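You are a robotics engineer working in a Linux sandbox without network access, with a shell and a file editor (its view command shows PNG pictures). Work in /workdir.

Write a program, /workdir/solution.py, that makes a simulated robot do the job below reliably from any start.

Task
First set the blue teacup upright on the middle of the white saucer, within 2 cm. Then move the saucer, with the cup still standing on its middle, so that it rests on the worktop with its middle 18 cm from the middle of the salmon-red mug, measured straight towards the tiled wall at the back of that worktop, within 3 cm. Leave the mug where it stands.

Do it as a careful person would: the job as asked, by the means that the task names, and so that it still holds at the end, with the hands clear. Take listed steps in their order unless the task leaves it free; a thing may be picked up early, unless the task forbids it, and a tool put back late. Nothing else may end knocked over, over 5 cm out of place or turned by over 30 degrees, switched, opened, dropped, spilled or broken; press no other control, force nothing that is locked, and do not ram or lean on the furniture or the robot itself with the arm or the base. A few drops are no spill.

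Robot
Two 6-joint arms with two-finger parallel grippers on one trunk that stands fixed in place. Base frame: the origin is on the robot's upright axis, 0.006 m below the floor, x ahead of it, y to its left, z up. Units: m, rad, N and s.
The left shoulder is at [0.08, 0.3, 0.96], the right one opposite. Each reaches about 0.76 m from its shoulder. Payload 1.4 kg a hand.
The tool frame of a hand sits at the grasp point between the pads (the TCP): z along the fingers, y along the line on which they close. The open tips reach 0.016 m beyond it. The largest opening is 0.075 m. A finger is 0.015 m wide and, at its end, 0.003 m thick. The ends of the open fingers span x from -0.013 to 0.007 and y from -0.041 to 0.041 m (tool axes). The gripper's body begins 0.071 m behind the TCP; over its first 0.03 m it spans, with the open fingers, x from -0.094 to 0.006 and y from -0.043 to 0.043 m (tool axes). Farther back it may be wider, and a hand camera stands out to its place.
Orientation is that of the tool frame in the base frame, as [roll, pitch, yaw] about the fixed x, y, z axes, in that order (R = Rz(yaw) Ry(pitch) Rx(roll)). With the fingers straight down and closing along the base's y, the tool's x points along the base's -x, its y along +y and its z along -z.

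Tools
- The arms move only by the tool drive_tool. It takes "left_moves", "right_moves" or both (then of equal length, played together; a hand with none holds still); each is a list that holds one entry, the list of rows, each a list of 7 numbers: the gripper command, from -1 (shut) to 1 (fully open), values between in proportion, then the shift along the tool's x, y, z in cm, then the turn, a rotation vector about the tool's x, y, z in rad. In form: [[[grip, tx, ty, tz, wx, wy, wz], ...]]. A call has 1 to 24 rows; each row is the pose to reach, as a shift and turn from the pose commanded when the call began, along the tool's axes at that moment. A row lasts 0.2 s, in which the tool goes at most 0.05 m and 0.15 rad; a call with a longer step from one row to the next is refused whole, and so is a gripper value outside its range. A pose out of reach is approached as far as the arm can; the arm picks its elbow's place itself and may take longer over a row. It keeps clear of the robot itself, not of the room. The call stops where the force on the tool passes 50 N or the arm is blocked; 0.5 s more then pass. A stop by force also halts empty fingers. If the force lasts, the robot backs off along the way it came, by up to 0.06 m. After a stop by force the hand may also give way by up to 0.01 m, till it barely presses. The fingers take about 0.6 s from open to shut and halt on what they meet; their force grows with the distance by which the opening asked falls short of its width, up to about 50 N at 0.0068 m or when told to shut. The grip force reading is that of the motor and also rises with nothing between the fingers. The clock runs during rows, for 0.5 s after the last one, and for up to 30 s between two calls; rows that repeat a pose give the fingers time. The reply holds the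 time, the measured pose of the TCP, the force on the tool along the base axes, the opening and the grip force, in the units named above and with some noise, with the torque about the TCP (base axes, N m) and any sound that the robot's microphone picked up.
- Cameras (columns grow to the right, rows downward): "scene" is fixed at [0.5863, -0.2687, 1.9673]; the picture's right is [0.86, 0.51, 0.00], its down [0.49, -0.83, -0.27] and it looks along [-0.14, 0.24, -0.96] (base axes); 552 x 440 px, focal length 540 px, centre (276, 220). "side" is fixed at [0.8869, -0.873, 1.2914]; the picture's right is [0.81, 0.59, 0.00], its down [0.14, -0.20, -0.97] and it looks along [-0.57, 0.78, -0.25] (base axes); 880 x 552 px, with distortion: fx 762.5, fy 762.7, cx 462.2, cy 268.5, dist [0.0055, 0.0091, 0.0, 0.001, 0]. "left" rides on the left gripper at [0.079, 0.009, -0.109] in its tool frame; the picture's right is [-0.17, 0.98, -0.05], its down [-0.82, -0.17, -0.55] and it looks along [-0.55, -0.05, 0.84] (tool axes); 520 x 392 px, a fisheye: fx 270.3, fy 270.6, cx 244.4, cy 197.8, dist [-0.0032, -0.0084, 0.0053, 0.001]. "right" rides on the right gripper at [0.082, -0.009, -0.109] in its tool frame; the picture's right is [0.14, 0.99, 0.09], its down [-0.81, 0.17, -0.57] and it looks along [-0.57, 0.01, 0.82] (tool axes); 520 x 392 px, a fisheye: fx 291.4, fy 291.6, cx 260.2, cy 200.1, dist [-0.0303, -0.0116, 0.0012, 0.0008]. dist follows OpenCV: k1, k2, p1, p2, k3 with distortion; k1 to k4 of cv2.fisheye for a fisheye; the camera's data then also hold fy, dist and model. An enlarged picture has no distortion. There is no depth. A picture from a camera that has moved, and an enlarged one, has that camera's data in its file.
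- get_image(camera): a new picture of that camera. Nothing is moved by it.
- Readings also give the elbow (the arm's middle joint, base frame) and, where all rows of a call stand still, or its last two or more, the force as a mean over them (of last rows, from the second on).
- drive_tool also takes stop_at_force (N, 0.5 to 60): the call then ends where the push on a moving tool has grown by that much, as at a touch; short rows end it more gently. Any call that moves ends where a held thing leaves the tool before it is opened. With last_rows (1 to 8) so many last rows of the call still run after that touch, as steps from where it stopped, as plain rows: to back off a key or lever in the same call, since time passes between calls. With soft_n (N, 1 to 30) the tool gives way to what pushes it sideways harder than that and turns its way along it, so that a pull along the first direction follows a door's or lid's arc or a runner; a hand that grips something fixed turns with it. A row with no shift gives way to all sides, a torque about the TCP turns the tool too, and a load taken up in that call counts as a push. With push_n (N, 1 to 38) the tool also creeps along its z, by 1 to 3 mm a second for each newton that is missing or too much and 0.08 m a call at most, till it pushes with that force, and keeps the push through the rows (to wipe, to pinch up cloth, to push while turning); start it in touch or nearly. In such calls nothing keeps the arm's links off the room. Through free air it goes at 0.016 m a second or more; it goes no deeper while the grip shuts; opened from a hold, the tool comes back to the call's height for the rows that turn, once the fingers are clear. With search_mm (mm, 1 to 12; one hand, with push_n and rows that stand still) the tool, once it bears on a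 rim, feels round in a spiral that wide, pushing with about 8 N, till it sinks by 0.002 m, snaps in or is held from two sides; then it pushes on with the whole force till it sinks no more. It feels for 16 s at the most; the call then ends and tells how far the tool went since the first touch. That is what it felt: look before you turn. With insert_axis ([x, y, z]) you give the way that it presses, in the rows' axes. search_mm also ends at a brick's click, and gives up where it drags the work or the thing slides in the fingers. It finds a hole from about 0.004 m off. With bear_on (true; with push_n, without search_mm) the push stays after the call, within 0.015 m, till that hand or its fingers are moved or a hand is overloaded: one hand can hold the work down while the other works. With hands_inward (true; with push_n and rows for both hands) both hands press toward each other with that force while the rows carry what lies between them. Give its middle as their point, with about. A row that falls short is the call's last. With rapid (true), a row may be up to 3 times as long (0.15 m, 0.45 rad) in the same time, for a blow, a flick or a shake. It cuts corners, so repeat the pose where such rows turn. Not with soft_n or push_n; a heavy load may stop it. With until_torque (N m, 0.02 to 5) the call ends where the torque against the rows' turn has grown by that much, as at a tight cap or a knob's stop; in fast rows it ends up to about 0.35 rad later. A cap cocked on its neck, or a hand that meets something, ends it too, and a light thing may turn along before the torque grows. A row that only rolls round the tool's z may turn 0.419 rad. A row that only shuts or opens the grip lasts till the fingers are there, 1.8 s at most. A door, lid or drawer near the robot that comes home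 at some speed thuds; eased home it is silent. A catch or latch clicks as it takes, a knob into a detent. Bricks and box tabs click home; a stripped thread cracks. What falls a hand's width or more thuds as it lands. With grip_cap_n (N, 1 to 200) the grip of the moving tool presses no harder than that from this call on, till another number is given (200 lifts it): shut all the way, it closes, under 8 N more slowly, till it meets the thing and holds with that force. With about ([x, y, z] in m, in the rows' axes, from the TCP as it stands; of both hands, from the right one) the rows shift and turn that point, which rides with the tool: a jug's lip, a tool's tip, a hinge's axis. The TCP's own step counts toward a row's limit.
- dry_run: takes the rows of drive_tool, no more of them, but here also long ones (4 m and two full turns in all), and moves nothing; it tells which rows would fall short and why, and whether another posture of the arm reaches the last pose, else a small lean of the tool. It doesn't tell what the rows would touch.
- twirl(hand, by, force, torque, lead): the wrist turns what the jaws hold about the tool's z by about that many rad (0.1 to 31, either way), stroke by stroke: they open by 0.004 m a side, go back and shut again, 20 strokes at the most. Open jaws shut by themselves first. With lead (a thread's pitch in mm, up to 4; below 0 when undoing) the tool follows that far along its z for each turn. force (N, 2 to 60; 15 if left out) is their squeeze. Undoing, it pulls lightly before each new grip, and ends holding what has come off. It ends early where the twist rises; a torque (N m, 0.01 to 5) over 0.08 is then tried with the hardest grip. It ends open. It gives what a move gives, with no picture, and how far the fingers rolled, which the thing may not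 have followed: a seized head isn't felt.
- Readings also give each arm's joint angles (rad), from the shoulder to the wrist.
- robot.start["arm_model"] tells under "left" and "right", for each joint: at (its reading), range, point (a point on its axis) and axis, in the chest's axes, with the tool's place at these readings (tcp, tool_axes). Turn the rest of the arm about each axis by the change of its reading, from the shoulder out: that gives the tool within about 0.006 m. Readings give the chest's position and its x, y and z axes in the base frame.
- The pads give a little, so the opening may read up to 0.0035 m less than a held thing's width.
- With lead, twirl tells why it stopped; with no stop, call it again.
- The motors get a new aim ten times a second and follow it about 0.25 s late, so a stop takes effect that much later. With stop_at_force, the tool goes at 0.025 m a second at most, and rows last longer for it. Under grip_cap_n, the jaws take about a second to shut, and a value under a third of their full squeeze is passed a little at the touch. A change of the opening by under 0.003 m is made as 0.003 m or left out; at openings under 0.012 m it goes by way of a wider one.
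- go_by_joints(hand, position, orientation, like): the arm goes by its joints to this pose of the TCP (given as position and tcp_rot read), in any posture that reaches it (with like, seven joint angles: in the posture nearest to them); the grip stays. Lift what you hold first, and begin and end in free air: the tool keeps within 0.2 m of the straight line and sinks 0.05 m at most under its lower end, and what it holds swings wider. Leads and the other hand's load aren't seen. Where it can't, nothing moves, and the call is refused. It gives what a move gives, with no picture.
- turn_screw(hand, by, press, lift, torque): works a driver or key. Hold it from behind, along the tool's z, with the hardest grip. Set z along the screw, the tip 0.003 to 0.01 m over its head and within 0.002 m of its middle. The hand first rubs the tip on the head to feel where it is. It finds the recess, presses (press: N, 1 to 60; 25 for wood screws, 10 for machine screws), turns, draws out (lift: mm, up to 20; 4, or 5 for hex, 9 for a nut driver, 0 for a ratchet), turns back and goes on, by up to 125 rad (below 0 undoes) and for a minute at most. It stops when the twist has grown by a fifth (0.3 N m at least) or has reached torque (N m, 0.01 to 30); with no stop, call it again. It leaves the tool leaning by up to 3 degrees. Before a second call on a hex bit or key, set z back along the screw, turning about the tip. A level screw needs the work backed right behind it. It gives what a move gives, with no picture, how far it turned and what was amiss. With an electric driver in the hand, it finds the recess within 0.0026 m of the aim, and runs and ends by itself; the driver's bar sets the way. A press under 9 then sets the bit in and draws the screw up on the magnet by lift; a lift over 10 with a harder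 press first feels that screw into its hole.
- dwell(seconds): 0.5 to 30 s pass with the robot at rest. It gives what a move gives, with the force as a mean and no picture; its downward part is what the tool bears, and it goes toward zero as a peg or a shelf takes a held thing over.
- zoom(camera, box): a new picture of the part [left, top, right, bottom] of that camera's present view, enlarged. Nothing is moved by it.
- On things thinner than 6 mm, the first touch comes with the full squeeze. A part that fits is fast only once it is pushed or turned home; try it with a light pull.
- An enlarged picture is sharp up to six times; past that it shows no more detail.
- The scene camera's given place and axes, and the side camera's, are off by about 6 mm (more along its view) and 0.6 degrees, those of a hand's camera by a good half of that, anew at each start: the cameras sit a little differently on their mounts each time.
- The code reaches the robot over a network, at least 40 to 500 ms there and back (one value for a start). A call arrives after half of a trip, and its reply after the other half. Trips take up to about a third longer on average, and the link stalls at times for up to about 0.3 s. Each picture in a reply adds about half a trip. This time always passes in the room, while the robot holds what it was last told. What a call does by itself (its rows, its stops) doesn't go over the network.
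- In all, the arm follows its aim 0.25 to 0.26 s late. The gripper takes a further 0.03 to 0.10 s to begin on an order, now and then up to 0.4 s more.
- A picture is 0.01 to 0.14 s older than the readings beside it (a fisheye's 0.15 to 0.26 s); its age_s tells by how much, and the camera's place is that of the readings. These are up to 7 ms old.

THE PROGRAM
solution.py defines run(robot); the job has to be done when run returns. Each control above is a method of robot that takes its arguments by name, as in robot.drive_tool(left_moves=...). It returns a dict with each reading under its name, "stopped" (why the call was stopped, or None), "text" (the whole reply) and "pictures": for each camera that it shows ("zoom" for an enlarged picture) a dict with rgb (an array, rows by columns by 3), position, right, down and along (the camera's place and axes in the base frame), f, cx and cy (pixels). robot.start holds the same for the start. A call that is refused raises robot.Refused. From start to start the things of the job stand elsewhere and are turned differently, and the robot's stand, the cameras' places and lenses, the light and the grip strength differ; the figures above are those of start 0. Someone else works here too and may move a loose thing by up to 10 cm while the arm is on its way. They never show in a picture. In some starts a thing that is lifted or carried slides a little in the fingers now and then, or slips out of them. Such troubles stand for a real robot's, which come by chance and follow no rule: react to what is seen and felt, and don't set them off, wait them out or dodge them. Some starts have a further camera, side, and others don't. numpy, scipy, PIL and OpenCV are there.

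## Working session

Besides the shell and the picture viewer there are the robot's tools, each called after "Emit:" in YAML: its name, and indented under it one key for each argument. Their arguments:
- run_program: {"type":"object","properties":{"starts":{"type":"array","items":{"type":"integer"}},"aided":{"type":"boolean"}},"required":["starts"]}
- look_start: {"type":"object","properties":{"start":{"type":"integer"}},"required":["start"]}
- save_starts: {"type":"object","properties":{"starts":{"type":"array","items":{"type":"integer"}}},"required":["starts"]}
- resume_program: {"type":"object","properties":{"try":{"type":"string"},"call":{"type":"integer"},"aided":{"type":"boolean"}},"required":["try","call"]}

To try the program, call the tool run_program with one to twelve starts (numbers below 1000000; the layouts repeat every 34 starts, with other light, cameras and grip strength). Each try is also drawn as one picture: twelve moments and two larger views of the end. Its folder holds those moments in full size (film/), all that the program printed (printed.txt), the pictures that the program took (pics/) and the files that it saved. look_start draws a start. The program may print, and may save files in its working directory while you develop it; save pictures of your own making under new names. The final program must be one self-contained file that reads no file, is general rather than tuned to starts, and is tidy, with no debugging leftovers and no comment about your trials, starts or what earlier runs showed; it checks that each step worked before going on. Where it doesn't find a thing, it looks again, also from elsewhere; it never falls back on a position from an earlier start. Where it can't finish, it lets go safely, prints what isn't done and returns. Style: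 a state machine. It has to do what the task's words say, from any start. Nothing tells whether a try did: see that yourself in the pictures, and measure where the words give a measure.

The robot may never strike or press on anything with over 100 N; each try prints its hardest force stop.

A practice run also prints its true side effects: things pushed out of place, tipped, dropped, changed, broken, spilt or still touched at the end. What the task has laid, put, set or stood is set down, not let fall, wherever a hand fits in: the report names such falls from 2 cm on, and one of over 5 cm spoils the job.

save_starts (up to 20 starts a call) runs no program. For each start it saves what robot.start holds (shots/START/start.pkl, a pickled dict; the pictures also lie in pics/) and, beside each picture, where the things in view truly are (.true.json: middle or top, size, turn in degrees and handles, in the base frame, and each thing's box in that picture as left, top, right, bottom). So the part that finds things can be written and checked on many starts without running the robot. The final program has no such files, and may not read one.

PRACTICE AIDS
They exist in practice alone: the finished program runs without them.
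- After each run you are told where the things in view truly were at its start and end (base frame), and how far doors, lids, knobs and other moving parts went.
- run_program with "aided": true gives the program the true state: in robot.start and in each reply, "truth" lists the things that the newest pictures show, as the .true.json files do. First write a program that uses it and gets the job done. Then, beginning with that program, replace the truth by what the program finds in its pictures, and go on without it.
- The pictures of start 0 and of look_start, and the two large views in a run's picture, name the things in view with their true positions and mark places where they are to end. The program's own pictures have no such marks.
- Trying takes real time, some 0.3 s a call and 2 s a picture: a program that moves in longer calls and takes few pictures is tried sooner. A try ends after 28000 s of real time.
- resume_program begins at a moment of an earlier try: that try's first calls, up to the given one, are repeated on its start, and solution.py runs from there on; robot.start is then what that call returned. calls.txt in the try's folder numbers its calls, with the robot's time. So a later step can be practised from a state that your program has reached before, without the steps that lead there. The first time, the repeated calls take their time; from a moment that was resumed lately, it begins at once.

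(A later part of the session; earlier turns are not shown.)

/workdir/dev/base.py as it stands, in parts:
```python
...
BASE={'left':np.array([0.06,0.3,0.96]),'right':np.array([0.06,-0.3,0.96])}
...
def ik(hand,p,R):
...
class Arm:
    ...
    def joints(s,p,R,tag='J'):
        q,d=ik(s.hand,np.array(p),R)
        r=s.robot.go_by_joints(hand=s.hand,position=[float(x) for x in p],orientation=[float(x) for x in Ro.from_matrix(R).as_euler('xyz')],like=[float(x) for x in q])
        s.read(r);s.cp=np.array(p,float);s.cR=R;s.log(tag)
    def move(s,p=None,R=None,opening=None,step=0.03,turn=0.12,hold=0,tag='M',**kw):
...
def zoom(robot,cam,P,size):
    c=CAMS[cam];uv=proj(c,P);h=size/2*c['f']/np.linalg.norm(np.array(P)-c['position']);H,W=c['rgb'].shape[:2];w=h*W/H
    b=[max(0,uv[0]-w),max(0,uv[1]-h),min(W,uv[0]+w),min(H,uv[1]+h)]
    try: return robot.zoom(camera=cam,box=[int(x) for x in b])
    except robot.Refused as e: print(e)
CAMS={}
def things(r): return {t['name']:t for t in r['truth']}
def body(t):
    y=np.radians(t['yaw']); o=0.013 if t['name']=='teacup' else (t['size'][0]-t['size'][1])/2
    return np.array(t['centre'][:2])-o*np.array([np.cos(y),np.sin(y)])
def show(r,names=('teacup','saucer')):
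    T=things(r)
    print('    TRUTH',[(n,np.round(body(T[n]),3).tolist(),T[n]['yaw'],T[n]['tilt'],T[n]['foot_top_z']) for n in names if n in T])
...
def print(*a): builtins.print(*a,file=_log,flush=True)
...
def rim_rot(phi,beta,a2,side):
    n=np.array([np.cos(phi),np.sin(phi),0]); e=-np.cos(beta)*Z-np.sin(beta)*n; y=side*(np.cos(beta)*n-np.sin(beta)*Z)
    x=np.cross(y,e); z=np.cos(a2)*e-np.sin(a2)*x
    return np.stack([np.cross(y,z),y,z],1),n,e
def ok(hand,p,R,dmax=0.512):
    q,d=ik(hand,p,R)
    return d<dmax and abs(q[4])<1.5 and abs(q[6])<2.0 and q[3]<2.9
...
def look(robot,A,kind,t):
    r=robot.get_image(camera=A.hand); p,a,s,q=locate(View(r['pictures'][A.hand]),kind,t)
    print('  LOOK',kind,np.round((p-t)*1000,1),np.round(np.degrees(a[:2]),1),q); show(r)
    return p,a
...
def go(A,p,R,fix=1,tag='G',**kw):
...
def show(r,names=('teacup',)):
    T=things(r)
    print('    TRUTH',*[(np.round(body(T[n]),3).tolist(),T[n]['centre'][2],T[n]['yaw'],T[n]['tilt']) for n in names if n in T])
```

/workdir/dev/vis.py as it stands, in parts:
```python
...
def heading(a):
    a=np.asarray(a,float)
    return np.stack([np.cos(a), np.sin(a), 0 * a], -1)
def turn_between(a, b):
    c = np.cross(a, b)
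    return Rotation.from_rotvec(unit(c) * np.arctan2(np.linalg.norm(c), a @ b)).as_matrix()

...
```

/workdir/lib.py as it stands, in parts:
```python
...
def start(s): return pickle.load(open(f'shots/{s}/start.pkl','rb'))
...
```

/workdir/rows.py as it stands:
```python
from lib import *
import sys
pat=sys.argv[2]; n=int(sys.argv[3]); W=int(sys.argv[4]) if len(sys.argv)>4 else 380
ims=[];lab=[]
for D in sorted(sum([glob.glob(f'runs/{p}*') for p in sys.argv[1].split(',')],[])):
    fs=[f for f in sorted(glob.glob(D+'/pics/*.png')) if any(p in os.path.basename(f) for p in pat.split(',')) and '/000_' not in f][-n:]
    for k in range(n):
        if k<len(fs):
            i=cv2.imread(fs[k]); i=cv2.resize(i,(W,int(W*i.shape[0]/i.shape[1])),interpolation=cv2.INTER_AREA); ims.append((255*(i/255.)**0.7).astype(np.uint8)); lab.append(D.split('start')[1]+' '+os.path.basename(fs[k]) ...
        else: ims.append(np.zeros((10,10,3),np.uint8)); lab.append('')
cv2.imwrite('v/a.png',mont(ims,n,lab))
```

```bash
cd /workdir; for D in runs/007*; do echo == $D; cut -c1-170 $D/log.txt | sed "s/ p=\[[^]]*\]//; s/ rot=\[[^]]*\]//"; done; python rows.py 007 zoom 5
```

```text
== runs/007_start10
J t=1.5 err=[-2.2 -1.3  2.1] f=[-4.2 -0.7 -0.4] open=0.0749 gf=0.1  
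G [0.9 1.  3.3] open 0.0401 f [-8.1 -3.3 -1.6]  
MOVED [-0.05  -0.018  0.   ]
G [ 1.  -1.3 -6. ] open 0.0401 f [ 0.4 -1.  -2. ]  
  LOOK cup [-5.2  6.4 15.5] [-1.1 -2.3] 0.7843137254901961
    TRUTH ([0.711, -0.027], 0.948, -96.0, 0)
beta 44 D 0.6878011002999282
G [-1.7  0.1  0.7] open 0.0401 f [-13.2  -6.5  -3.2]  
  LOOK cup [-3.2  9.4 11.6] [-1.3 -2.4] 0.82
    TRUTH ([0.711, -0.027], 0.948, -96.0, 0)
M t=11.8 err=[-1.5 -2.6 -2.6] f=[1.  0.4 1.4] open=0.0058 gf=6.9  
    TRUTH ([0.709, -0.026], 0.951, -91.0, 32)
M t=13.2 err=[-1.6 -2.5 -2.6] f=[1.4 0.8 0.3] open=0.0055 gf=27.0  
b2 9
G [ -8.   -4.5 -29.7] [-15.4  -7.1 -20.6] open 0.0055 f [ 1.2  0.4 -5.5]  
    TRUTH ([0.677, -0.039], 0.959, -92.0, 27)
G [ -4.6  -2.5 -12. ] [-9.2 -4.  -7.4] open 0.0055 f [ 8.6  5.4 -0.3]  
    TRUTH ([0.468, -0.055], 0.973, -86.0, 5)
  LOOK saucer [-35.3  39.4  15.7] [-6.1 -1.6] 0.375
    TRUTH ([0.468, -0.055], 0.973, -86.0, 5)
G [-3.3 -0.4 -5.7] [-2.8 -2.2 -3.1] open 0.0055 f [5.8 4.6 0.3]  
M t=24.4 err=[-1.2  0.8 -8.5] f=[ 0.6 -0.5 -1.2] open=0.0144 gf=0.0  
M t=25.4 err=[-0.2  1.6 -5.8] f=[4.3 2.7 2.2] open=0.0305 gf=0.0  
M t=26.4 err=[-2.3  0.4  3. ] f=[-5.4 -5.4 -4.4] open=0.0305 gf=0.1  
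    TRUTH ([0.476, -0.053], 0.949, -87.0, 5) ([0.406, -0.05], 0.939, 121.0, 25)
== runs/007_start14
M t=1.7 err=[-0.2  0.1 -4.1] f=[-3.4  1.  -4.6] open=0.0749 gf=0.0  
J t=3.2 err=[-2.  -2.8  1.8] f=[-6.7 -3.  -4.2] open=0.0749 gf=0.1  
G [1.8 1.3 3.9] open 0.0399 f [-7.2 -3.1 -2.6]  
MOVED [ 0.018 -0.097  0.   ]
G [ 0.2  0.2 -3.1] open 0.0399 f [ 5.1  1.3 -0.5]  
  LOOK cup [ 1.6  5.5 19.6] [-3.3 -0.3] 0.7019230769230769
    TRUTH ([0.761, -0.137], 0.948, -100.0, 0)
beta 49 D 0.6999073775269053
G [-1.3  3.7  0.9] open 0.0399 f [-5.  -2.6 -0.3]  
  LOOK cup [ 3.3 14.3 17.5] [-3.8 -0.5] 0.7307692307692307
    TRUTH ([0.761, -0.137], 0.948, -100.0, 0)
M t=15.4 err=[-2.5  0.3  1.9] f=[0.1 0.4 1.4] open=0.004 gf=8.9  
    TRUTH ([0.768, -0.137], 0.953, -95.0, 36)
M t=17.3 err=[-3.5  1.1  0.5] f=[-8.7 -1.7 -0.3] open=0.0036 gf=26.0  
b2 8
G [ -0.7  -2.8 -10.3] [-1.6 -3.4 -7.3] open 0.0036 f [ 4.2  0.2 -2. ]  
    TRUTH ([0.751, -0.141], 0.973, -95.0, 35)
G [-2.7 -1.1 -5.4] [-3.4 -1.6  0.3] open 0.0036 f [6.3 2.7 2.8]  
    TRUTH ([0.491, -0.112], 0.976, -90.0, 6)
  LOOK saucer [ 2.4 16.4  6.4] [-3.  -2.3] 0.6388888888888888
    TRUTH ([0.491, -0.112], 0.976, -90.0, 6)
G [1.6 0.5 4.1] [3.7 0.6 2.7] open 0.0036 f [2.2 0.5 2.9]  
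M t=29.5 err=[ 2.2 -0.2  6.3] f=[ 0.4 -0.4  2.3] open=0.0135 gf=0.0  
M t=30.7 err=[ 0.6 -1.   3.7] f=[-2.1 -1.3 -0.4] open=0.0294 gf=0.0  
M t=32.0 err=[ 0.4 -1.1  2.4] f=[-5.3 -3.2 -3.4] open=0.0294 gf=0.1  
    TRUTH ([0.498, -0.109], 0.954, -91.0, 0) ([0.493, -0.104], 0.927, 53.0, 0)
== runs/007_start24
J t=1.6 err=[-1.4 -3.   1. ] f=[-1.  -0.2 -0.6] open=0.075 gf=0.1  
G [-0.4  0.9  1.3] open 0.04 f [-6.1 -2.4 -1.9]  
  LOOK cup [-3.8 -8.6  7.8] [0.2 0. ] 0.90625
    TRUTH ([0.659, -0.058], 0.948, -104.0, 0)
beta 28 D 0.6260278341127878
G [ 1.6  2.6 13.4] [ 3.9  3.  12.7] open 0.04 f [-7.8 -3.1  1.8]  
  LOOK cup [ 7.9 -4.1  5.3] [0.1 0.1] 0.7959183673469388
    TRUTH ([0.671, -0.055], 0.948, -103.0, 0)
M t=12.5 err=[0.3 1.4 0.7] f=[3.3 2.1 0.6] open=0.0 gf=14.3  
    TRUTH ([0.65, -0.063], 0.946, -83.0, 58)
M t=14.0 err=[0.3 1.4 0.6] f=[3.2 2.1 2. ] open=0.0 gf=14.4  
b2 9
G [-2.   0.6 -5. ] [-2.5 -0.3  1.6] open 0.0 f [7.8 3.4 2.4]  
    TRUTH ([0.65, -0.063], 0.946, -83.0, 58)
G [ 1.1 -1.6 -1.6] open 0.0 f [-0.4 -1.1 -1.3]  
    TRUTH ([0.65, -0.063], 0.946, -83.0, 58)
  LOOK saucer [-2.  -3.2  7. ] [-1.5 -0.1] 0.9166666666666666
    TRUTH ([0.65, -0.063], 0.946, -83.0, 58)
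G [ 0.3 -0.4 -1.2] open 0.0 f [5.9 3.4 3.5]  
M t=23.4 err=[ 1.1 -1.8 -4.8] f=[6.  2.9 1.7] open=0.0139 gf=0.0  
M t=25.0 err=[ 1.4 -2.1 -5.3] f=[-1.4 -2.4 -1.3] open=0.03 gf=0.0  
M t=26.2 err=[ 0.3 -2.1  4.5] f=[-8.8 -5.3 -4.9] open=0.03 gf=0.1  
    TRUTH ([0.65, -0.063], 0.946, -83.0, 58) ([0.51, -0.072], 0.927, -86.0, 0)
== runs/007_start7
J t=1.5 err=[-1.5 -1.5 -0.3] f=[-3.2 -1.1 -3.1] open=0.075 gf=0.0  
G [0.1 0.8 0.2] open 0.04 f [-6.6 -2.7 -3.4]  
  LOOK cup [-3.  -1.9 11.8] [ 0.3 -3.2] 0.8936170212765957
    TRUTH ([0.615, -0.087], 0.936, -91.0, 0)
beta 16 D 0.5746806254114079
G [-2.   0.5 -1.1] open 0.04 f [-9.5 -4.5 -4.3]  
  LOOK cup [6.4 2.1 9. ] [-0.4 -3.1] 0.7021276595744681
    TRUTH ([0.624, -0.083], 0.936, -90.0, 0)
M t=8.6 err=[-2.5  0.9  3.8] f=[-1.8  0.   0.9] open=0.0 gf=0.0  
    TRUTH ([0.624, -0.083], 0.936, -90.0, 0)
M t=9.4 err=[-2.5  0.9  3.8] f=[-1.9  0.6  0. ] open=0.0 gf=0.2  
b2 6
G [-1.6 -1.4 -2.3] open 0.0 f [11.3  5.3  4.5]  
    TRUTH ([0.624, -0.083], 0.936, -90.0, 0)
G [ 0.6 -0.4  2.6] open 0.0 f [4.1 1.7 1.2]  
    TRUTH ([0.624, -0.083], 0.936, -90.0, 0)
  LOOK saucer [0.3 3.  7.8] [-0.7 -2.1] 0.9166666666666666
    TRUTH ([0.624, -0.083], 0.936, -90.0, 0)
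G [0.8 0.5 2.5] open 0.0 f [ 0.6 -0.3  1.7]  
M t=15.6 err=[0.4 0.2 4.2] f=[0.8 0.3 1.3] open=0.014 gf=0.0  
M t=16.6 err=[0.4 0.4 4.1] f=[-1.9 -1.1 -0.3] open=0.0299 gf=0.0  
M t=17.7 err=[-2.8 -0.4  0.7] f=[-7.1 -3.6 -4.6] open=0.0299 gf=0.0  
    TRUTH ([0.624, -0.083], 0.936, -90.0, 0) ([0.457, -0.203], 0.915, 13.0, 0)
```

View /workdir/v/a.png

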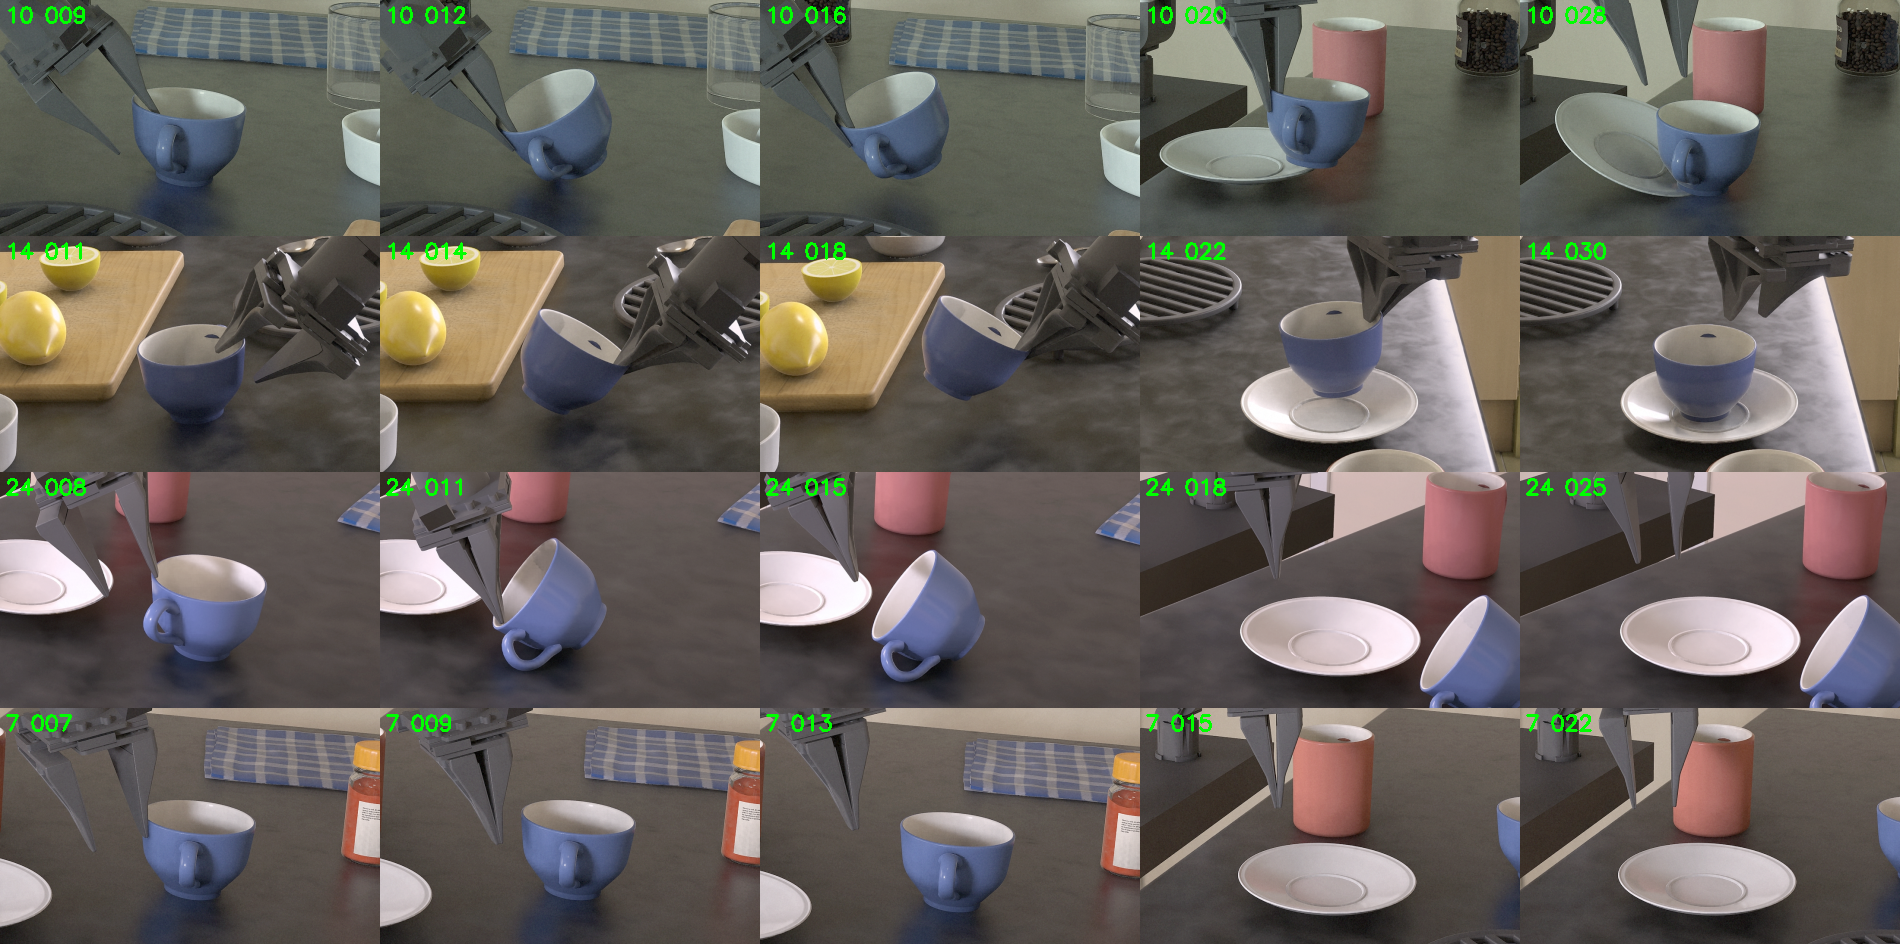

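```bash
cd /workdir; cat >> dev/base.py <<'E'
def near_pose(hand,foot,s,k,side,bmin=6,lift=0.0):
    v=foot-BASE[hand]; az=np.arctan2(v[1],v[0])
    for b in range(bmin,85):
        R,n,e=rim_rot(az+np.pi+side*0.1,np.radians(b),0,side); p=foot+0.062*Z+0.0405*n+(s-0.014)*e+side*k*b*R[:,1]+0.006*R[:,0]
        if ok(hand,p,R,0.508) and ok(hand,p+lift*Z,R,0.508): return p,R,e,b,az
    raise Exception('far')
def lagq(A): print('      dq',np.round((A.q-ik(A.hand,A.cp,A.cR)[0])*1000),'r',np.round(np.hypot(*(A.p-BASE[A.hand])[:2]),3),'tilt',np.round(np.degrees(np.arccos(-A.R[2,2]))))
E
cat > dev/e5.py <<'E'
def run(robot):
    CAMS.update(robot.start['pictures']);T=things(robot.start);z0=T['saucer']['foot_top_z'][0]
    A=Arm(robot,'right');d=np.radians;B=BASE['right'];side=1
    if A.p[2]<1: A.move(A.p+[0,0,0.13])
    cup=np.r_[body(T['teacup']),z0]; sau=np.r_[body(T['saucer']),z0]
    bmin={0.767:62,0.741:70}.get(T['teacup']['centre'][0],6)
    goal=np.r_[body(T['mug']),z0]+0.18*heading(d(T['mug']['yaw']-90))
    p,R,e,b,az=near_pose('right',cup,0.022,0.0003,side,bmin)
    A.joints(p+0.14*Z-0.17*heading(az),R); off=np.array([0,0,0.012])
    back=lambda b:np.cos(d(min(0.6*b,40)))*Z-np.sin(d(min(0.6*b,40)))*heading(az)
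    for k in range(3):
        p,R,e,b,az=near_pose('right',cup+off,0.022,0.0003,side,bmin)
        w0=min(0.05,0.0006*b+0.024)
        go(A,p+0.045*back(b)-0.01*heading(az),R,opening=w0,hold=2,fix=0)
        r=robot.get_image(camera='scene'); now=np.r_[body(things(r)['teacup']),z0]
        if np.linalg.norm(now-cup)<0.01: break
        print('MOVED',now-cup); cup=now
    c,ax=look(robot,A,'cup',cup); off=c-cup
    p,R,e,b,az=near_pose('right',c,0.022,0.0003,side,bmin); print('beta',b,'D',np.hypot(*(cup-B)[:2])-0.02)
    go(A,p+0.03*back(b),R,step=0.012,fix=0)
    go(A,p,R,step=0.01)
    zoom(robot,'side',cup+0.05*Z,0.2)
    A.move(opening=0.0,grip_cap_n=7); show(zoom(robot,'side',cup+0.05*Z,0.2))
    A.move(opening=0.0,grip_cap_n=30); 
    p2,R2,e2,b2,az2=near_pose('right',sau+off*0.7+0.006*Z,0.02,0.0,side,lift=0.035);print('b2',b2)
    go(A,p+0.05*Z-0.02*heading(az),R,step=0.012); lagq(A); show(A.r)
    go(A,p2+0.035*Z,R2,step=0.02,turn=0.08); lagq(A); look(robot,A,'saucer',sau)
    go(A,p2,R2,step=0.01); lagq(A)
    A.move(opening=0.014);A.move(opening=0.03)
    A.move(A.cp+0.04*Z-0.005*heading(az),step=0.015); show(A.r,('teacup','saucer'))
    T=things(A.r); sau=np.r_[body(T['saucer']),z0]
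    v=goal-sau; path=np.arctan2(v[1],v[0]); v=goal-B; azg=np.arctan2(v[1],v[0])
    def pose(c,a,ax=Z,h=0.018):
        R,n,e=rim_rot(a+np.pi,d(62),0,side); return c+0.070*n+h*Z+0.005*R[:,0],turn_between(Z,ax)@R
    p,R=pose(sau+off*0.5,azg)
    go(A,p-0.035*heading(azg)+0.07*Z,R,opening=0.026,fix=0)
    go(A,p-0.04*heading(azg)+0.02*Z,R,fix=0)
    c,ax=look(robot,A,'saucer',sau)
    p,R=pose(c,azg,ax,0.021)
    go(A,p-0.03*heading(azg),R,step=0.01); go(A,p,R,step=0.008,fix=0); show(zoom(robot,'side',p+0.03*Z,0.2),('teacup','saucer'))
    A.move(opening=0.0,grip_cap_n=7); show(A.r,('teacup','saucer'))
    A.move(opening=0.0,grip_cap_n=15); show(zoom(robot,'side',p+0.03*Z,0.2),('teacup','saucer'))
    for f in (0.33,0.66,1):
        p,R=pose(c+(goal-sau)*f+0.006*f*Z,azg,ax,0.02)
        go(A,p,R,step=0.012,fix=0); show(A.r,('teacup','saucer'))
    zoom(robot,'side',p+0.03*Z,0.2); look(robot,A,'saucer',goal)
    A.move(opening=0.022); show(A.r,('teacup','saucer'))
    go(A,p-0.04*heading(azg)+0.005*Z,R,step=0.01,fix=0); show(A.r,('teacup','saucer')); print('goal',goal)
E
cat dev/vis.py dev/base.py dev/e5.py > solution.py
```

```text
(no output)
```

Emit:
run_program:
  starts: [10,24,14]
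  aided: true

```text
start 10: the program ran to its end; ended at 47 s after 36 calls; force stops 0; side effects: none; picture: runs/008_start10/film.png
truly, at the start (base frame, m): teacup middle [0.767, -0.023, 0.948], turned -75.0 degrees; saucer middle [0.478, -0.047, 0.927], turned 128.0 degrees; deep worktop top [0.858, 0.012, 0.917], turned -86.0 degrees; mug middle [0.404, 0.2, 0.963], turned 94.0 degrees; coffee jar lid middle [0.491, 0.422, 1.025], turned -77.0 degrees; coffee jar middle [0.491, 0.422, 0.976], turned -77.0 degrees; top drawer unit drawer middle [0.561, -0.34, 0.786], slid to 0.0 (shut 0.0, open 0.475); teaspoon middle [0.626, -0.412, 0.924], turned 38.0 degrees
truly, at the end (base frame, m): teacup middle [0.597, 0.17, 0.954], turned -65.0 degrees; saucer middle [0.59, 0.186, 0.927], turned 126.0 degrees; deep worktop top [0.858, 0.012, 0.917], turned -86.0 degrees; mug middle [0.397, 0.216, 0.963], turned 100.0 degrees; coffee jar lid middle [0.491, 0.422, 1.025], turned -77.0 degrees; coffee jar middle [0.491, 0.422, 0.976], turned -77.0 degrees; tumbler middle [0.839, 0.256, 0.963], turned -85.0 degrees; lemon juicer middle [0.883, 0.063, 0.953], turned -121.0 degrees; trivet middle [0.673, -0.249, 0.926], turned -111.0 degrees; tea towel middle [0.739, 0.477, 0.919], its own corners [[0.558, 0.568, 0.918], [0.56, 0.563, 0.919], [0.567, 0.565, 0.921], [0.572, 0.566, 0.923]], 27% lying open
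truly, parts that move: top drawer unit drawer slides from 0 (shut) to 475 (open) mm: 0 at the start, 0 to 0 on the way, 0 at the end; second drawer unit drawer slides from 0 (shut) to 475 (open) mm: 0 at the start, 0 to 0 on the way, 0 at the end

start 24: the program ran to its end; ended at 51 s after 35 calls; force stops 0; side effects: none; picture: runs/008_start24/film.png
truly, at the start (base frame, m): teacup middle [0.656, -0.071, 0.948], turned -104.0 degrees; saucer middle [0.51, -0.073, 0.927], turned -86.0 degrees; deep worktop top [0.876, -0.077, 0.917], turned -93.0 degrees; mug middle [0.496, 0.193, 0.964], turned 87.0 degrees; top drawer unit drawer middle [0.539, -0.39, 0.786], slid to 0.0 (shut 0.0, open 0.475); juice glass middle [0.624, -0.581, 0.959], turned -41.0 degrees; teaspoon middle [0.64, -0.469, 0.924], turned -48.0 degrees
truly, at the end (base frame, m): teacup middle [0.679, 0.141, 0.955], turned -102.0 degrees; saucer middle [0.681, 0.16, 0.927], turned -87.0 degrees; deep worktop top [0.876, -0.077, 0.917], turned -93.0 degrees; mug middle [0.496, 0.193, 0.964], turned 87.0 degrees; tumbler middle [0.868, 0.205, 0.963], turned -43.0 degrees; lemon juicer middle [0.879, -0.048, 0.956], turned -41.0 degrees; tea towel middle [0.814, 0.399, 0.92], its own corners [[0.646, 0.511, 0.918], [0.648, 0.506, 0.92], [0.655, 0.508, 0.921], [0.659, 0.508, 0.923]], 27% lying open; trivet middle [0.681, -0.326, 0.926], turned -93.0 degrees; lemon middle [0.882, -0.243, 0.962], turned -63.0 degrees; water jug middle [1.028, 0.104, 1.022], turned 140.0 degrees
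truly, parts that move: top drawer unit drawer slides from 0 (shut) to 475 (open) mm: 0 at the start, 0 to 0 on the way, 0 at the end; second drawer unit drawer slides from 0 (shut) to 475 (open) mm: 0 at the start, 0 to 0 on the way, 0 at the end

start 14: the program ran to its end; ended at 54 s after 37 calls; force stops 0; side effects: the hand isn't clear of saucer; picture: runs/008_start14/film.png
truly, at the start (base frame, m): teacup middle [0.741, -0.053, 0.948], turned -100.0 degrees; saucer middle [0.494, -0.103, 0.927], turned 53.0 degrees; deep worktop top [0.895, -0.044, 0.917], turned -85.0 degrees; top drawer unit drawer middle [0.604, -0.4, 0.786], slid to 0.0 (shut 0.0, open 0.475); mug middle [0.441, 0.18, 0.965], turned 95.0 degrees; trivet middle [0.69, -0.36, 0.926], turned -32.0 degrees; second drawer unit drawer middle [0.604, -0.4, 0.642], slid to 0.0 (shut 0.0, open 0.475)
truly, at the end (base frame, m): teacup middle [0.64, 0.148, 0.954], turned -102.0 degrees; saucer middle [0.629, 0.169, 0.927], turned 52.0 degrees; deep worktop top [0.895, -0.044, 0.917], turned -85.0 degrees; mug middle [0.431, 0.203, 0.965], turned 106.0 degrees; tumbler middle [0.832, 0.193, 0.963], turned -135.0 degrees; tea towel middle [0.768, 0.419, 0.92], its own corners [[0.586, 0.507, 0.918], [0.588, 0.502, 0.92], [0.594, 0.505, 0.921], [0.599, 0.505, 0.923]], 27% lying open; lemon juicer middle [0.933, -0.036, 0.954], turned -80.0 degrees; water jug middle [0.967, 0.132, 1.022], turned 66.0 degrees
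truly, parts that move: top drawer unit drawer slides from 0 (shut) to 475 (open) mm: 0 at the start, 0 to 0 on the way, 0 at the end; second drawer unit drawer slides from 0 (shut) to 475 (open) mm: 0 at the start, 0 to 0 on the way, 0 at the end
```

```bash
cd /workdir; for D in runs/008*; do echo == $D; cut -c1-170 $D/log.txt | sed "s/ p=\[[^]]*\]//; s/ rot=\[[^]]*\]//; s/ f[= ]\[[^]]*\]//"; done; python rows.py 008 zoom 5
```

```text
== runs/008_start10
J t=1.5 err=[-2.6 -0.   3. ] open=0.0749 gf=0.1  
G [1.6 0.2 3.7] open 0.0499  
  LOOK cup [-2.7  0.9 16.3] [-1.7 -1.2] 0.6826923076923077
    TRUTH ([0.764, -0.01], 0.948, -75.0, 0)
beta 62 D 0.7408850018983547
G [-0.7  0.6  1.1] open 0.0499  
G [-1.4  0.7 -0.6] open 0.0499  
M t=9.1 err=[-0.7  0.2  6.2] open=0.0295 gf=4.9  
    TRUTH ([0.764, -0.009], 0.949, -72.0, 3)
M t=11.1 err=[ -5.4  -0.7 -14.5] open=0.0058 gf=27.9 stopped in row 1 (right hand): the held thing left t
b2 10
G [-13.1  -4.3 -59.2] [-17.1  -6.9 -10.4] open 0.0058  
      dq [-0. 54.  0. 33. 93. -8.  9.] r 0.679 tilt 57.0
    TRUTH ([0.733, -0.023], 1.006, -70.0, 45)
G [ -7.1  -2.5 -17.4] [-8.6 -3.8 -0.4] open 0.0058  
      dq [ -3.  31.   0.  19.  12. -16.  -5.] r 0.44 tilt 9.0
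  LOOK saucer [-3.6 13.6  5.3] [-1.2 -3.9] 0.6388888888888888
    TRUTH ([0.47, -0.057], 0.994, -64.0, 2)
G [-3.5 -0.4 -5.1] [-3.4 -0.7 -5.2] open 0.0058  
      dq [  0.  24.   0.   6.   9. -16.   1.] r 0.446 tilt 9.0
M t=24.2 err=[-1.8  0.6 -6.6] open=0.0139 gf=0.3  
M t=25.3 err=[-1.1 -0.  -5.8] open=0.0298 gf=0.0  
M t=26.5 err=[-0.9 -0.3  4.4] open=0.0298 gf=0.0  
    TRUTH ([0.475, -0.054], 0.954, -64.0, 0) ([0.479, -0.048], 0.927, 128.0, 0)
G [-0.   0.2  0.4] open 0.0259  
G [ 0.   0.5 -1.2] open 0.0259  
  LOOK saucer [-5.   9.6 18.4] [-2.7 -2.9] 0.625
    TRUTH ([0.475, -0.054], 0.954, -64.0, 0)
G [-0.3 -0.2 -2. ] open 0.0259  
G [-0.6  0.5 -2. ] open 0.0259  
    TRUTH ([0.475, -0.053], 0.954, -64.0, 0) ([0.479, -0.048], 0.927, 128.0, 0)
M t=36.0 err=[-1.9 -1.1 -2.7] open=0.0026 gf=8.8  
    TRUTH ([0.482, -0.05], 0.956, -64.0, 3) ([0.481, -0.047], 0.928, 127.0, 3)
M t=37.4 err=[-1.9 -1.1 -2.9] open=0.0026 gf=16.5  
    TRUTH ([0.481, -0.05], 0.955, -64.0, 3) ([0.481, -0.047], 0.928, 127.0, 3)
G [-0.1 -4.9 -4.9] open 0.0026  
    TRUTH ([0.519, 0.022], 0.956, -65.0, 3) ([0.518, 0.026], 0.928, 127.0, 3)
G [ 0.3 -6.5 -5.7] open 0.0026  
    TRUTH ([0.554, 0.101], 0.956, -65.0, 3) ([0.554, 0.104], 0.928, 127.0, 3)
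G [ 1.6 -7.2 -6.4] open 0.0026  
    TRUTH ([0.592, 0.182], 0.956, -65.0, 4) ([0.592, 0.185], 0.929, 126.0, 4)
  LOOK saucer [-0.2  6.1 17. ] [ 1.  -1.7] 0.4444444444444444
    TRUTH ([0.592, 0.182], 0.956, -65.0, 4)
M t=45.6 err=[ 1.6 -7.1 -1.8] open=0.0216 gf=0.0  
    TRUTH ([0.592, 0.182], 0.954, -65.0, 0) ([0.591, 0.185], 0.927, 126.0, 0)
G [ 0.5  0.2 -2.2] open 0.0216  
    TRUTH ([0.592, 0.182], 0.954, -65.0, 0) ([0.591, 0.185], 0.927, 126.0, 0)
goal [0.5849 0.1941 0.917 ]
== runs/008_start14
M t=1.7 err=[-0.2  0.1 -4.1] open=0.0749 gf=0.0  
J t=3.2 err=[ 0.7 -2.   5.2] open=0.0749 gf=0.1  
G [-0.4  0.5  2.5] open 0.0502  
  LOOK cup [-0.3  4.4 21.8] [-4.3 -0.4] 0.8557692307692307
    TRUTH ([0.743, -0.04], 0.948, -100.0, 0)
beta 70 D 0.7109843021731828
G [-1.5  0.5  0.3] open 0.0502  
G [-1.2  0.1  1.4] open 0.0502  
M t=13.4 err=[-2.9 -0.1  0.3] open=0.0056 gf=6.6  
    TRUTH ([0.77, -0.031], 0.951, -94.0, 40)
M t=15.2 err=[-3.3 -0.6 -1.4] open=0.0036 gf=29.5  
b2 10
G [ -1.6   0.5 -15.3] [-3.5 -1.2 -2.9] open 0.0036  
      dq [-2. 24.  0. -1. 22. -4.  1.] r 0.669 tilt 69.0
    TRUTH ([0.748, -0.042], 1.011, -88.0, 57)
G [-2.7 -0.8  4.6] [-2.2 -0.5  1.4] open 0.0036  
      dq [ -5.  -3.   0.   3.   6. -10.  -2.] r 0.436 tilt 10.0
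  LOOK saucer [ 3.4 16.2  5.8] [-3.6 -1.6] 0.6111111111111112
    TRUTH ([0.495, -0.114], 0.981, -101.0, 2)
G [ 2.3 -0.   7.9] [3.5 0.3 6.2] open 0.0036  
      dq [  0. -29.   0.  -8.  -8.   4.  -4.] r 0.442 tilt 12.0
M t=28.2 err=[ 3.1 -0.1 16.5] open=0.0135 gf=0.1  
M t=29.4 err=[ 3.2 -0.4 16.5] open=0.0297 gf=0.1  
M t=30.8 err=[ 0.  -1.9  2. ] open=0.0297 gf=0.0  
    TRUTH ([0.504, -0.113], 0.954, -101.0, 0) ([0.493, -0.104], 0.927, 53.0, 0)
G [-0.3  0.5  1.9] open 0.0257  
G [-0.5  0.8 -1.3] open 0.0257  
  LOOK saucer [-1.2 11.4 19.5] [-4.9 -1. ] 0.6527777777777778
    TRUTH ([0.504, -0.113], 0.954, -101.0, 0)
G [ 0.1 -0.5 -1.1] open 0.0257  
G [-0.3  0.6 -1.4] open 0.0257  
    TRUTH ([0.504, -0.113], 0.954, -101.0, 0) ([0.493, -0.104], 0.927, 53.0, 0)
M t=41.2 err=[-1.  -0.7 -0. ] open=0.0026 gf=8.0  
    TRUTH ([0.512, -0.11], 0.956, -102.0, 3) ([0.496, -0.103], 0.929, 52.0, 3)
M t=42.2 err=[-1.1 -0.4 -0. ] open=0.0023 gf=16.4  
    TRUTH ([0.512, -0.111], 0.956, -102.0, 3) ([0.496, -0.103], 0.929, 52.0, 3)
G [-0.6 -2.5 -2. ] open 0.0023  
    TRUTH ([0.554, -0.023], 0.956, -102.0, 3) ([0.539, -0.015], 0.929, 52.0, 3)
G [ 0.5 -2.  -1.9] open 0.0023  
    TRUTH ([0.598, 0.07], 0.956, -102.0, 3) ([0.583, 0.077], 0.929, 52.0, 3)
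G [ 1.5 -5.1 -2.4] open 0.0023  
    TRUTH ([0.644, 0.162], 0.957, -102.0, 4) ([0.629, 0.168], 0.929, 52.0, 4)
  LOOK saucer [ 3.  10.2 22.9] [-1.8 -1.3] 0.4861111111111111
    TRUTH ([0.644, 0.162], 0.957, -102.0, 4)
M t=52.5 err=[ 2.2 -6.1  3.8] open=0.0224 gf=0.1  
    TRUTH ([0.643, 0.161], 0.954, -102.0, 0) ([0.628, 0.168], 0.927, 52.0, 0)
G [ 0.9 -1.2 -3.1] open 0.0224  
    TRUTH ([0.643, 0.161], 0.954, -102.0, 0) ([0.628, 0.168], 0.927, 52.0, 0)
goal [0.622  0.1768 0.917 ]
== runs/008_start24
J t=1.6 err=[-2.5 -1.7 -0.5] open=0.075 gf=0.1  
G [1.8 2.4 2. ] open 0.043  
  LOOK cup [-3.7 -8.6  7.8] [0.3 0.1] 0.8723404255319149
    TRUTH ([0.659, -0.058], 0.948, -104.0, 0)
beta 30 D 0.6260278341127878
G [-0.2  2.   0.7] open 0.043  
G [-1.1  0.9 -3.4] open 0.043  
M t=11.6 err=[-3.7  1.3 -3.9] open=0.006 gf=9.7  
    TRUTH ([0.652, -0.062], 0.956, -102.0, 21)
M t=13.7 err=[-4.8  1.  -7.9] open=0.0056 gf=29.3  
b2 10
G [-3.5 -0.4 -0.1] open 0.0056  
      dq [ 1. 10.  0.  2. 12. -6.  1.] r 0.573 tilt 29.0
    TRUTH ([0.634, -0.071], 1.013, -103.0, 21)
G [-1.  -1.2 -6.4] [-3.9 -2.8 -2.6] open 0.0053  
      dq [-5. 24.  0.  3.  8. -9. -2.] r 0.456 tilt 9.0
  LOOK saucer [-1.5 -3.3  8.2] [-1.2 -0.2] 0.6388888888888888
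    TRUTH ([0.504, -0.08], 0.993, -101.0, 4)
G [-0.5 -0.1 -3.7] [-1.4 -1.5 -2.4] open 0.0053  
      dq [-3. 16.  0.  4.  6. -6.  1.] r 0.459 tilt 9.0
M t=24.5 err=[ -1.6  -1.2 -10.3] open=0.0143 gf=0.1  
M t=25.7 err=[ -1.9  -1.7 -10.5] open=0.0301 gf=0.1  
M t=27.1 err=[ 0.6 -0.8  3.6] open=0.0301 gf=0.2  
    TRUTH ([0.507, -0.08], 0.955, -101.0, 0) ([0.51, -0.072], 0.927, -86.0, 0)
G [-0.6  0.9  2.3] open 0.0262  
G [-0.9  0.6 -0.5] open 0.0262  
  LOOK saucer [ 1.2 -4.3  2.9] [-0.5 -1.2] 0.6944444444444444
    TRUTH ([0.507, -0.08], 0.955, -101.0, 0)
G [-1.3  0.4 -0.1] open 0.0262  
G [-0.3 -0.2  0.8] open 0.0262  
    TRUTH ([0.507, -0.08], 0.955, -101.0, 0) ([0.51, -0.072], 0.927, -86.0, 0)
M t=37.4 err=[-0.1 -0.2  5. ] open=0.0012 gf=25.9  
    TRUTH ([0.513, -0.078], 0.956, -102.0, 3) ([0.512, -0.071], 0.929, -87.0, 3)
M t=38.4 err=[-0.1 -0.2  5.1] open=0.0012 gf=25.9  
    TRUTH ([0.513, -0.078], 0.956, -102.0, 3) ([0.512, -0.071], 0.929, -87.0, 3)
G [ 2.4 -1.3  4.5] open 0.0012  
    TRUTH ([0.57, -0.004], 0.957, -103.0, 3) ([0.57, 0.003], 0.929, -88.0, 3)
G [ 1.8 -1.5  4.6] open 0.0012  
    TRUTH ([0.625, 0.074], 0.957, -103.0, 4) ([0.624, 0.081], 0.929, -88.0, 4)
G [ 2.1 -1.6  5. ] open 0.0012  
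    TRUTH ([0.682, 0.154], 0.957, -103.0, 4) ([0.682, 0.161], 0.929, -88.0, 4)
  LOOK saucer [ 3.5 -2.7  9.4] [ 3.1 -1.5] 0.5
    TRUTH ([0.683, 0.154], 0.957, -103.0, 4)
M t=49.5 err=[ 3.8 -3.7 12.2] open=0.0222 gf=0.1  
    TRUTH ([0.682, 0.154], 0.955, -102.0, 0) ([0.681, 0.161], 0.927, -87.0, 0)
G [ 0.1 -0.4 -6.1] open 0.0222  
    TRUTH ([0.682, 0.154], 0.955, -102.0, 0) ([0.681, 0.161], 0.927, -87.0, 0)
goal [0.6748 0.1651 0.917 ]
```

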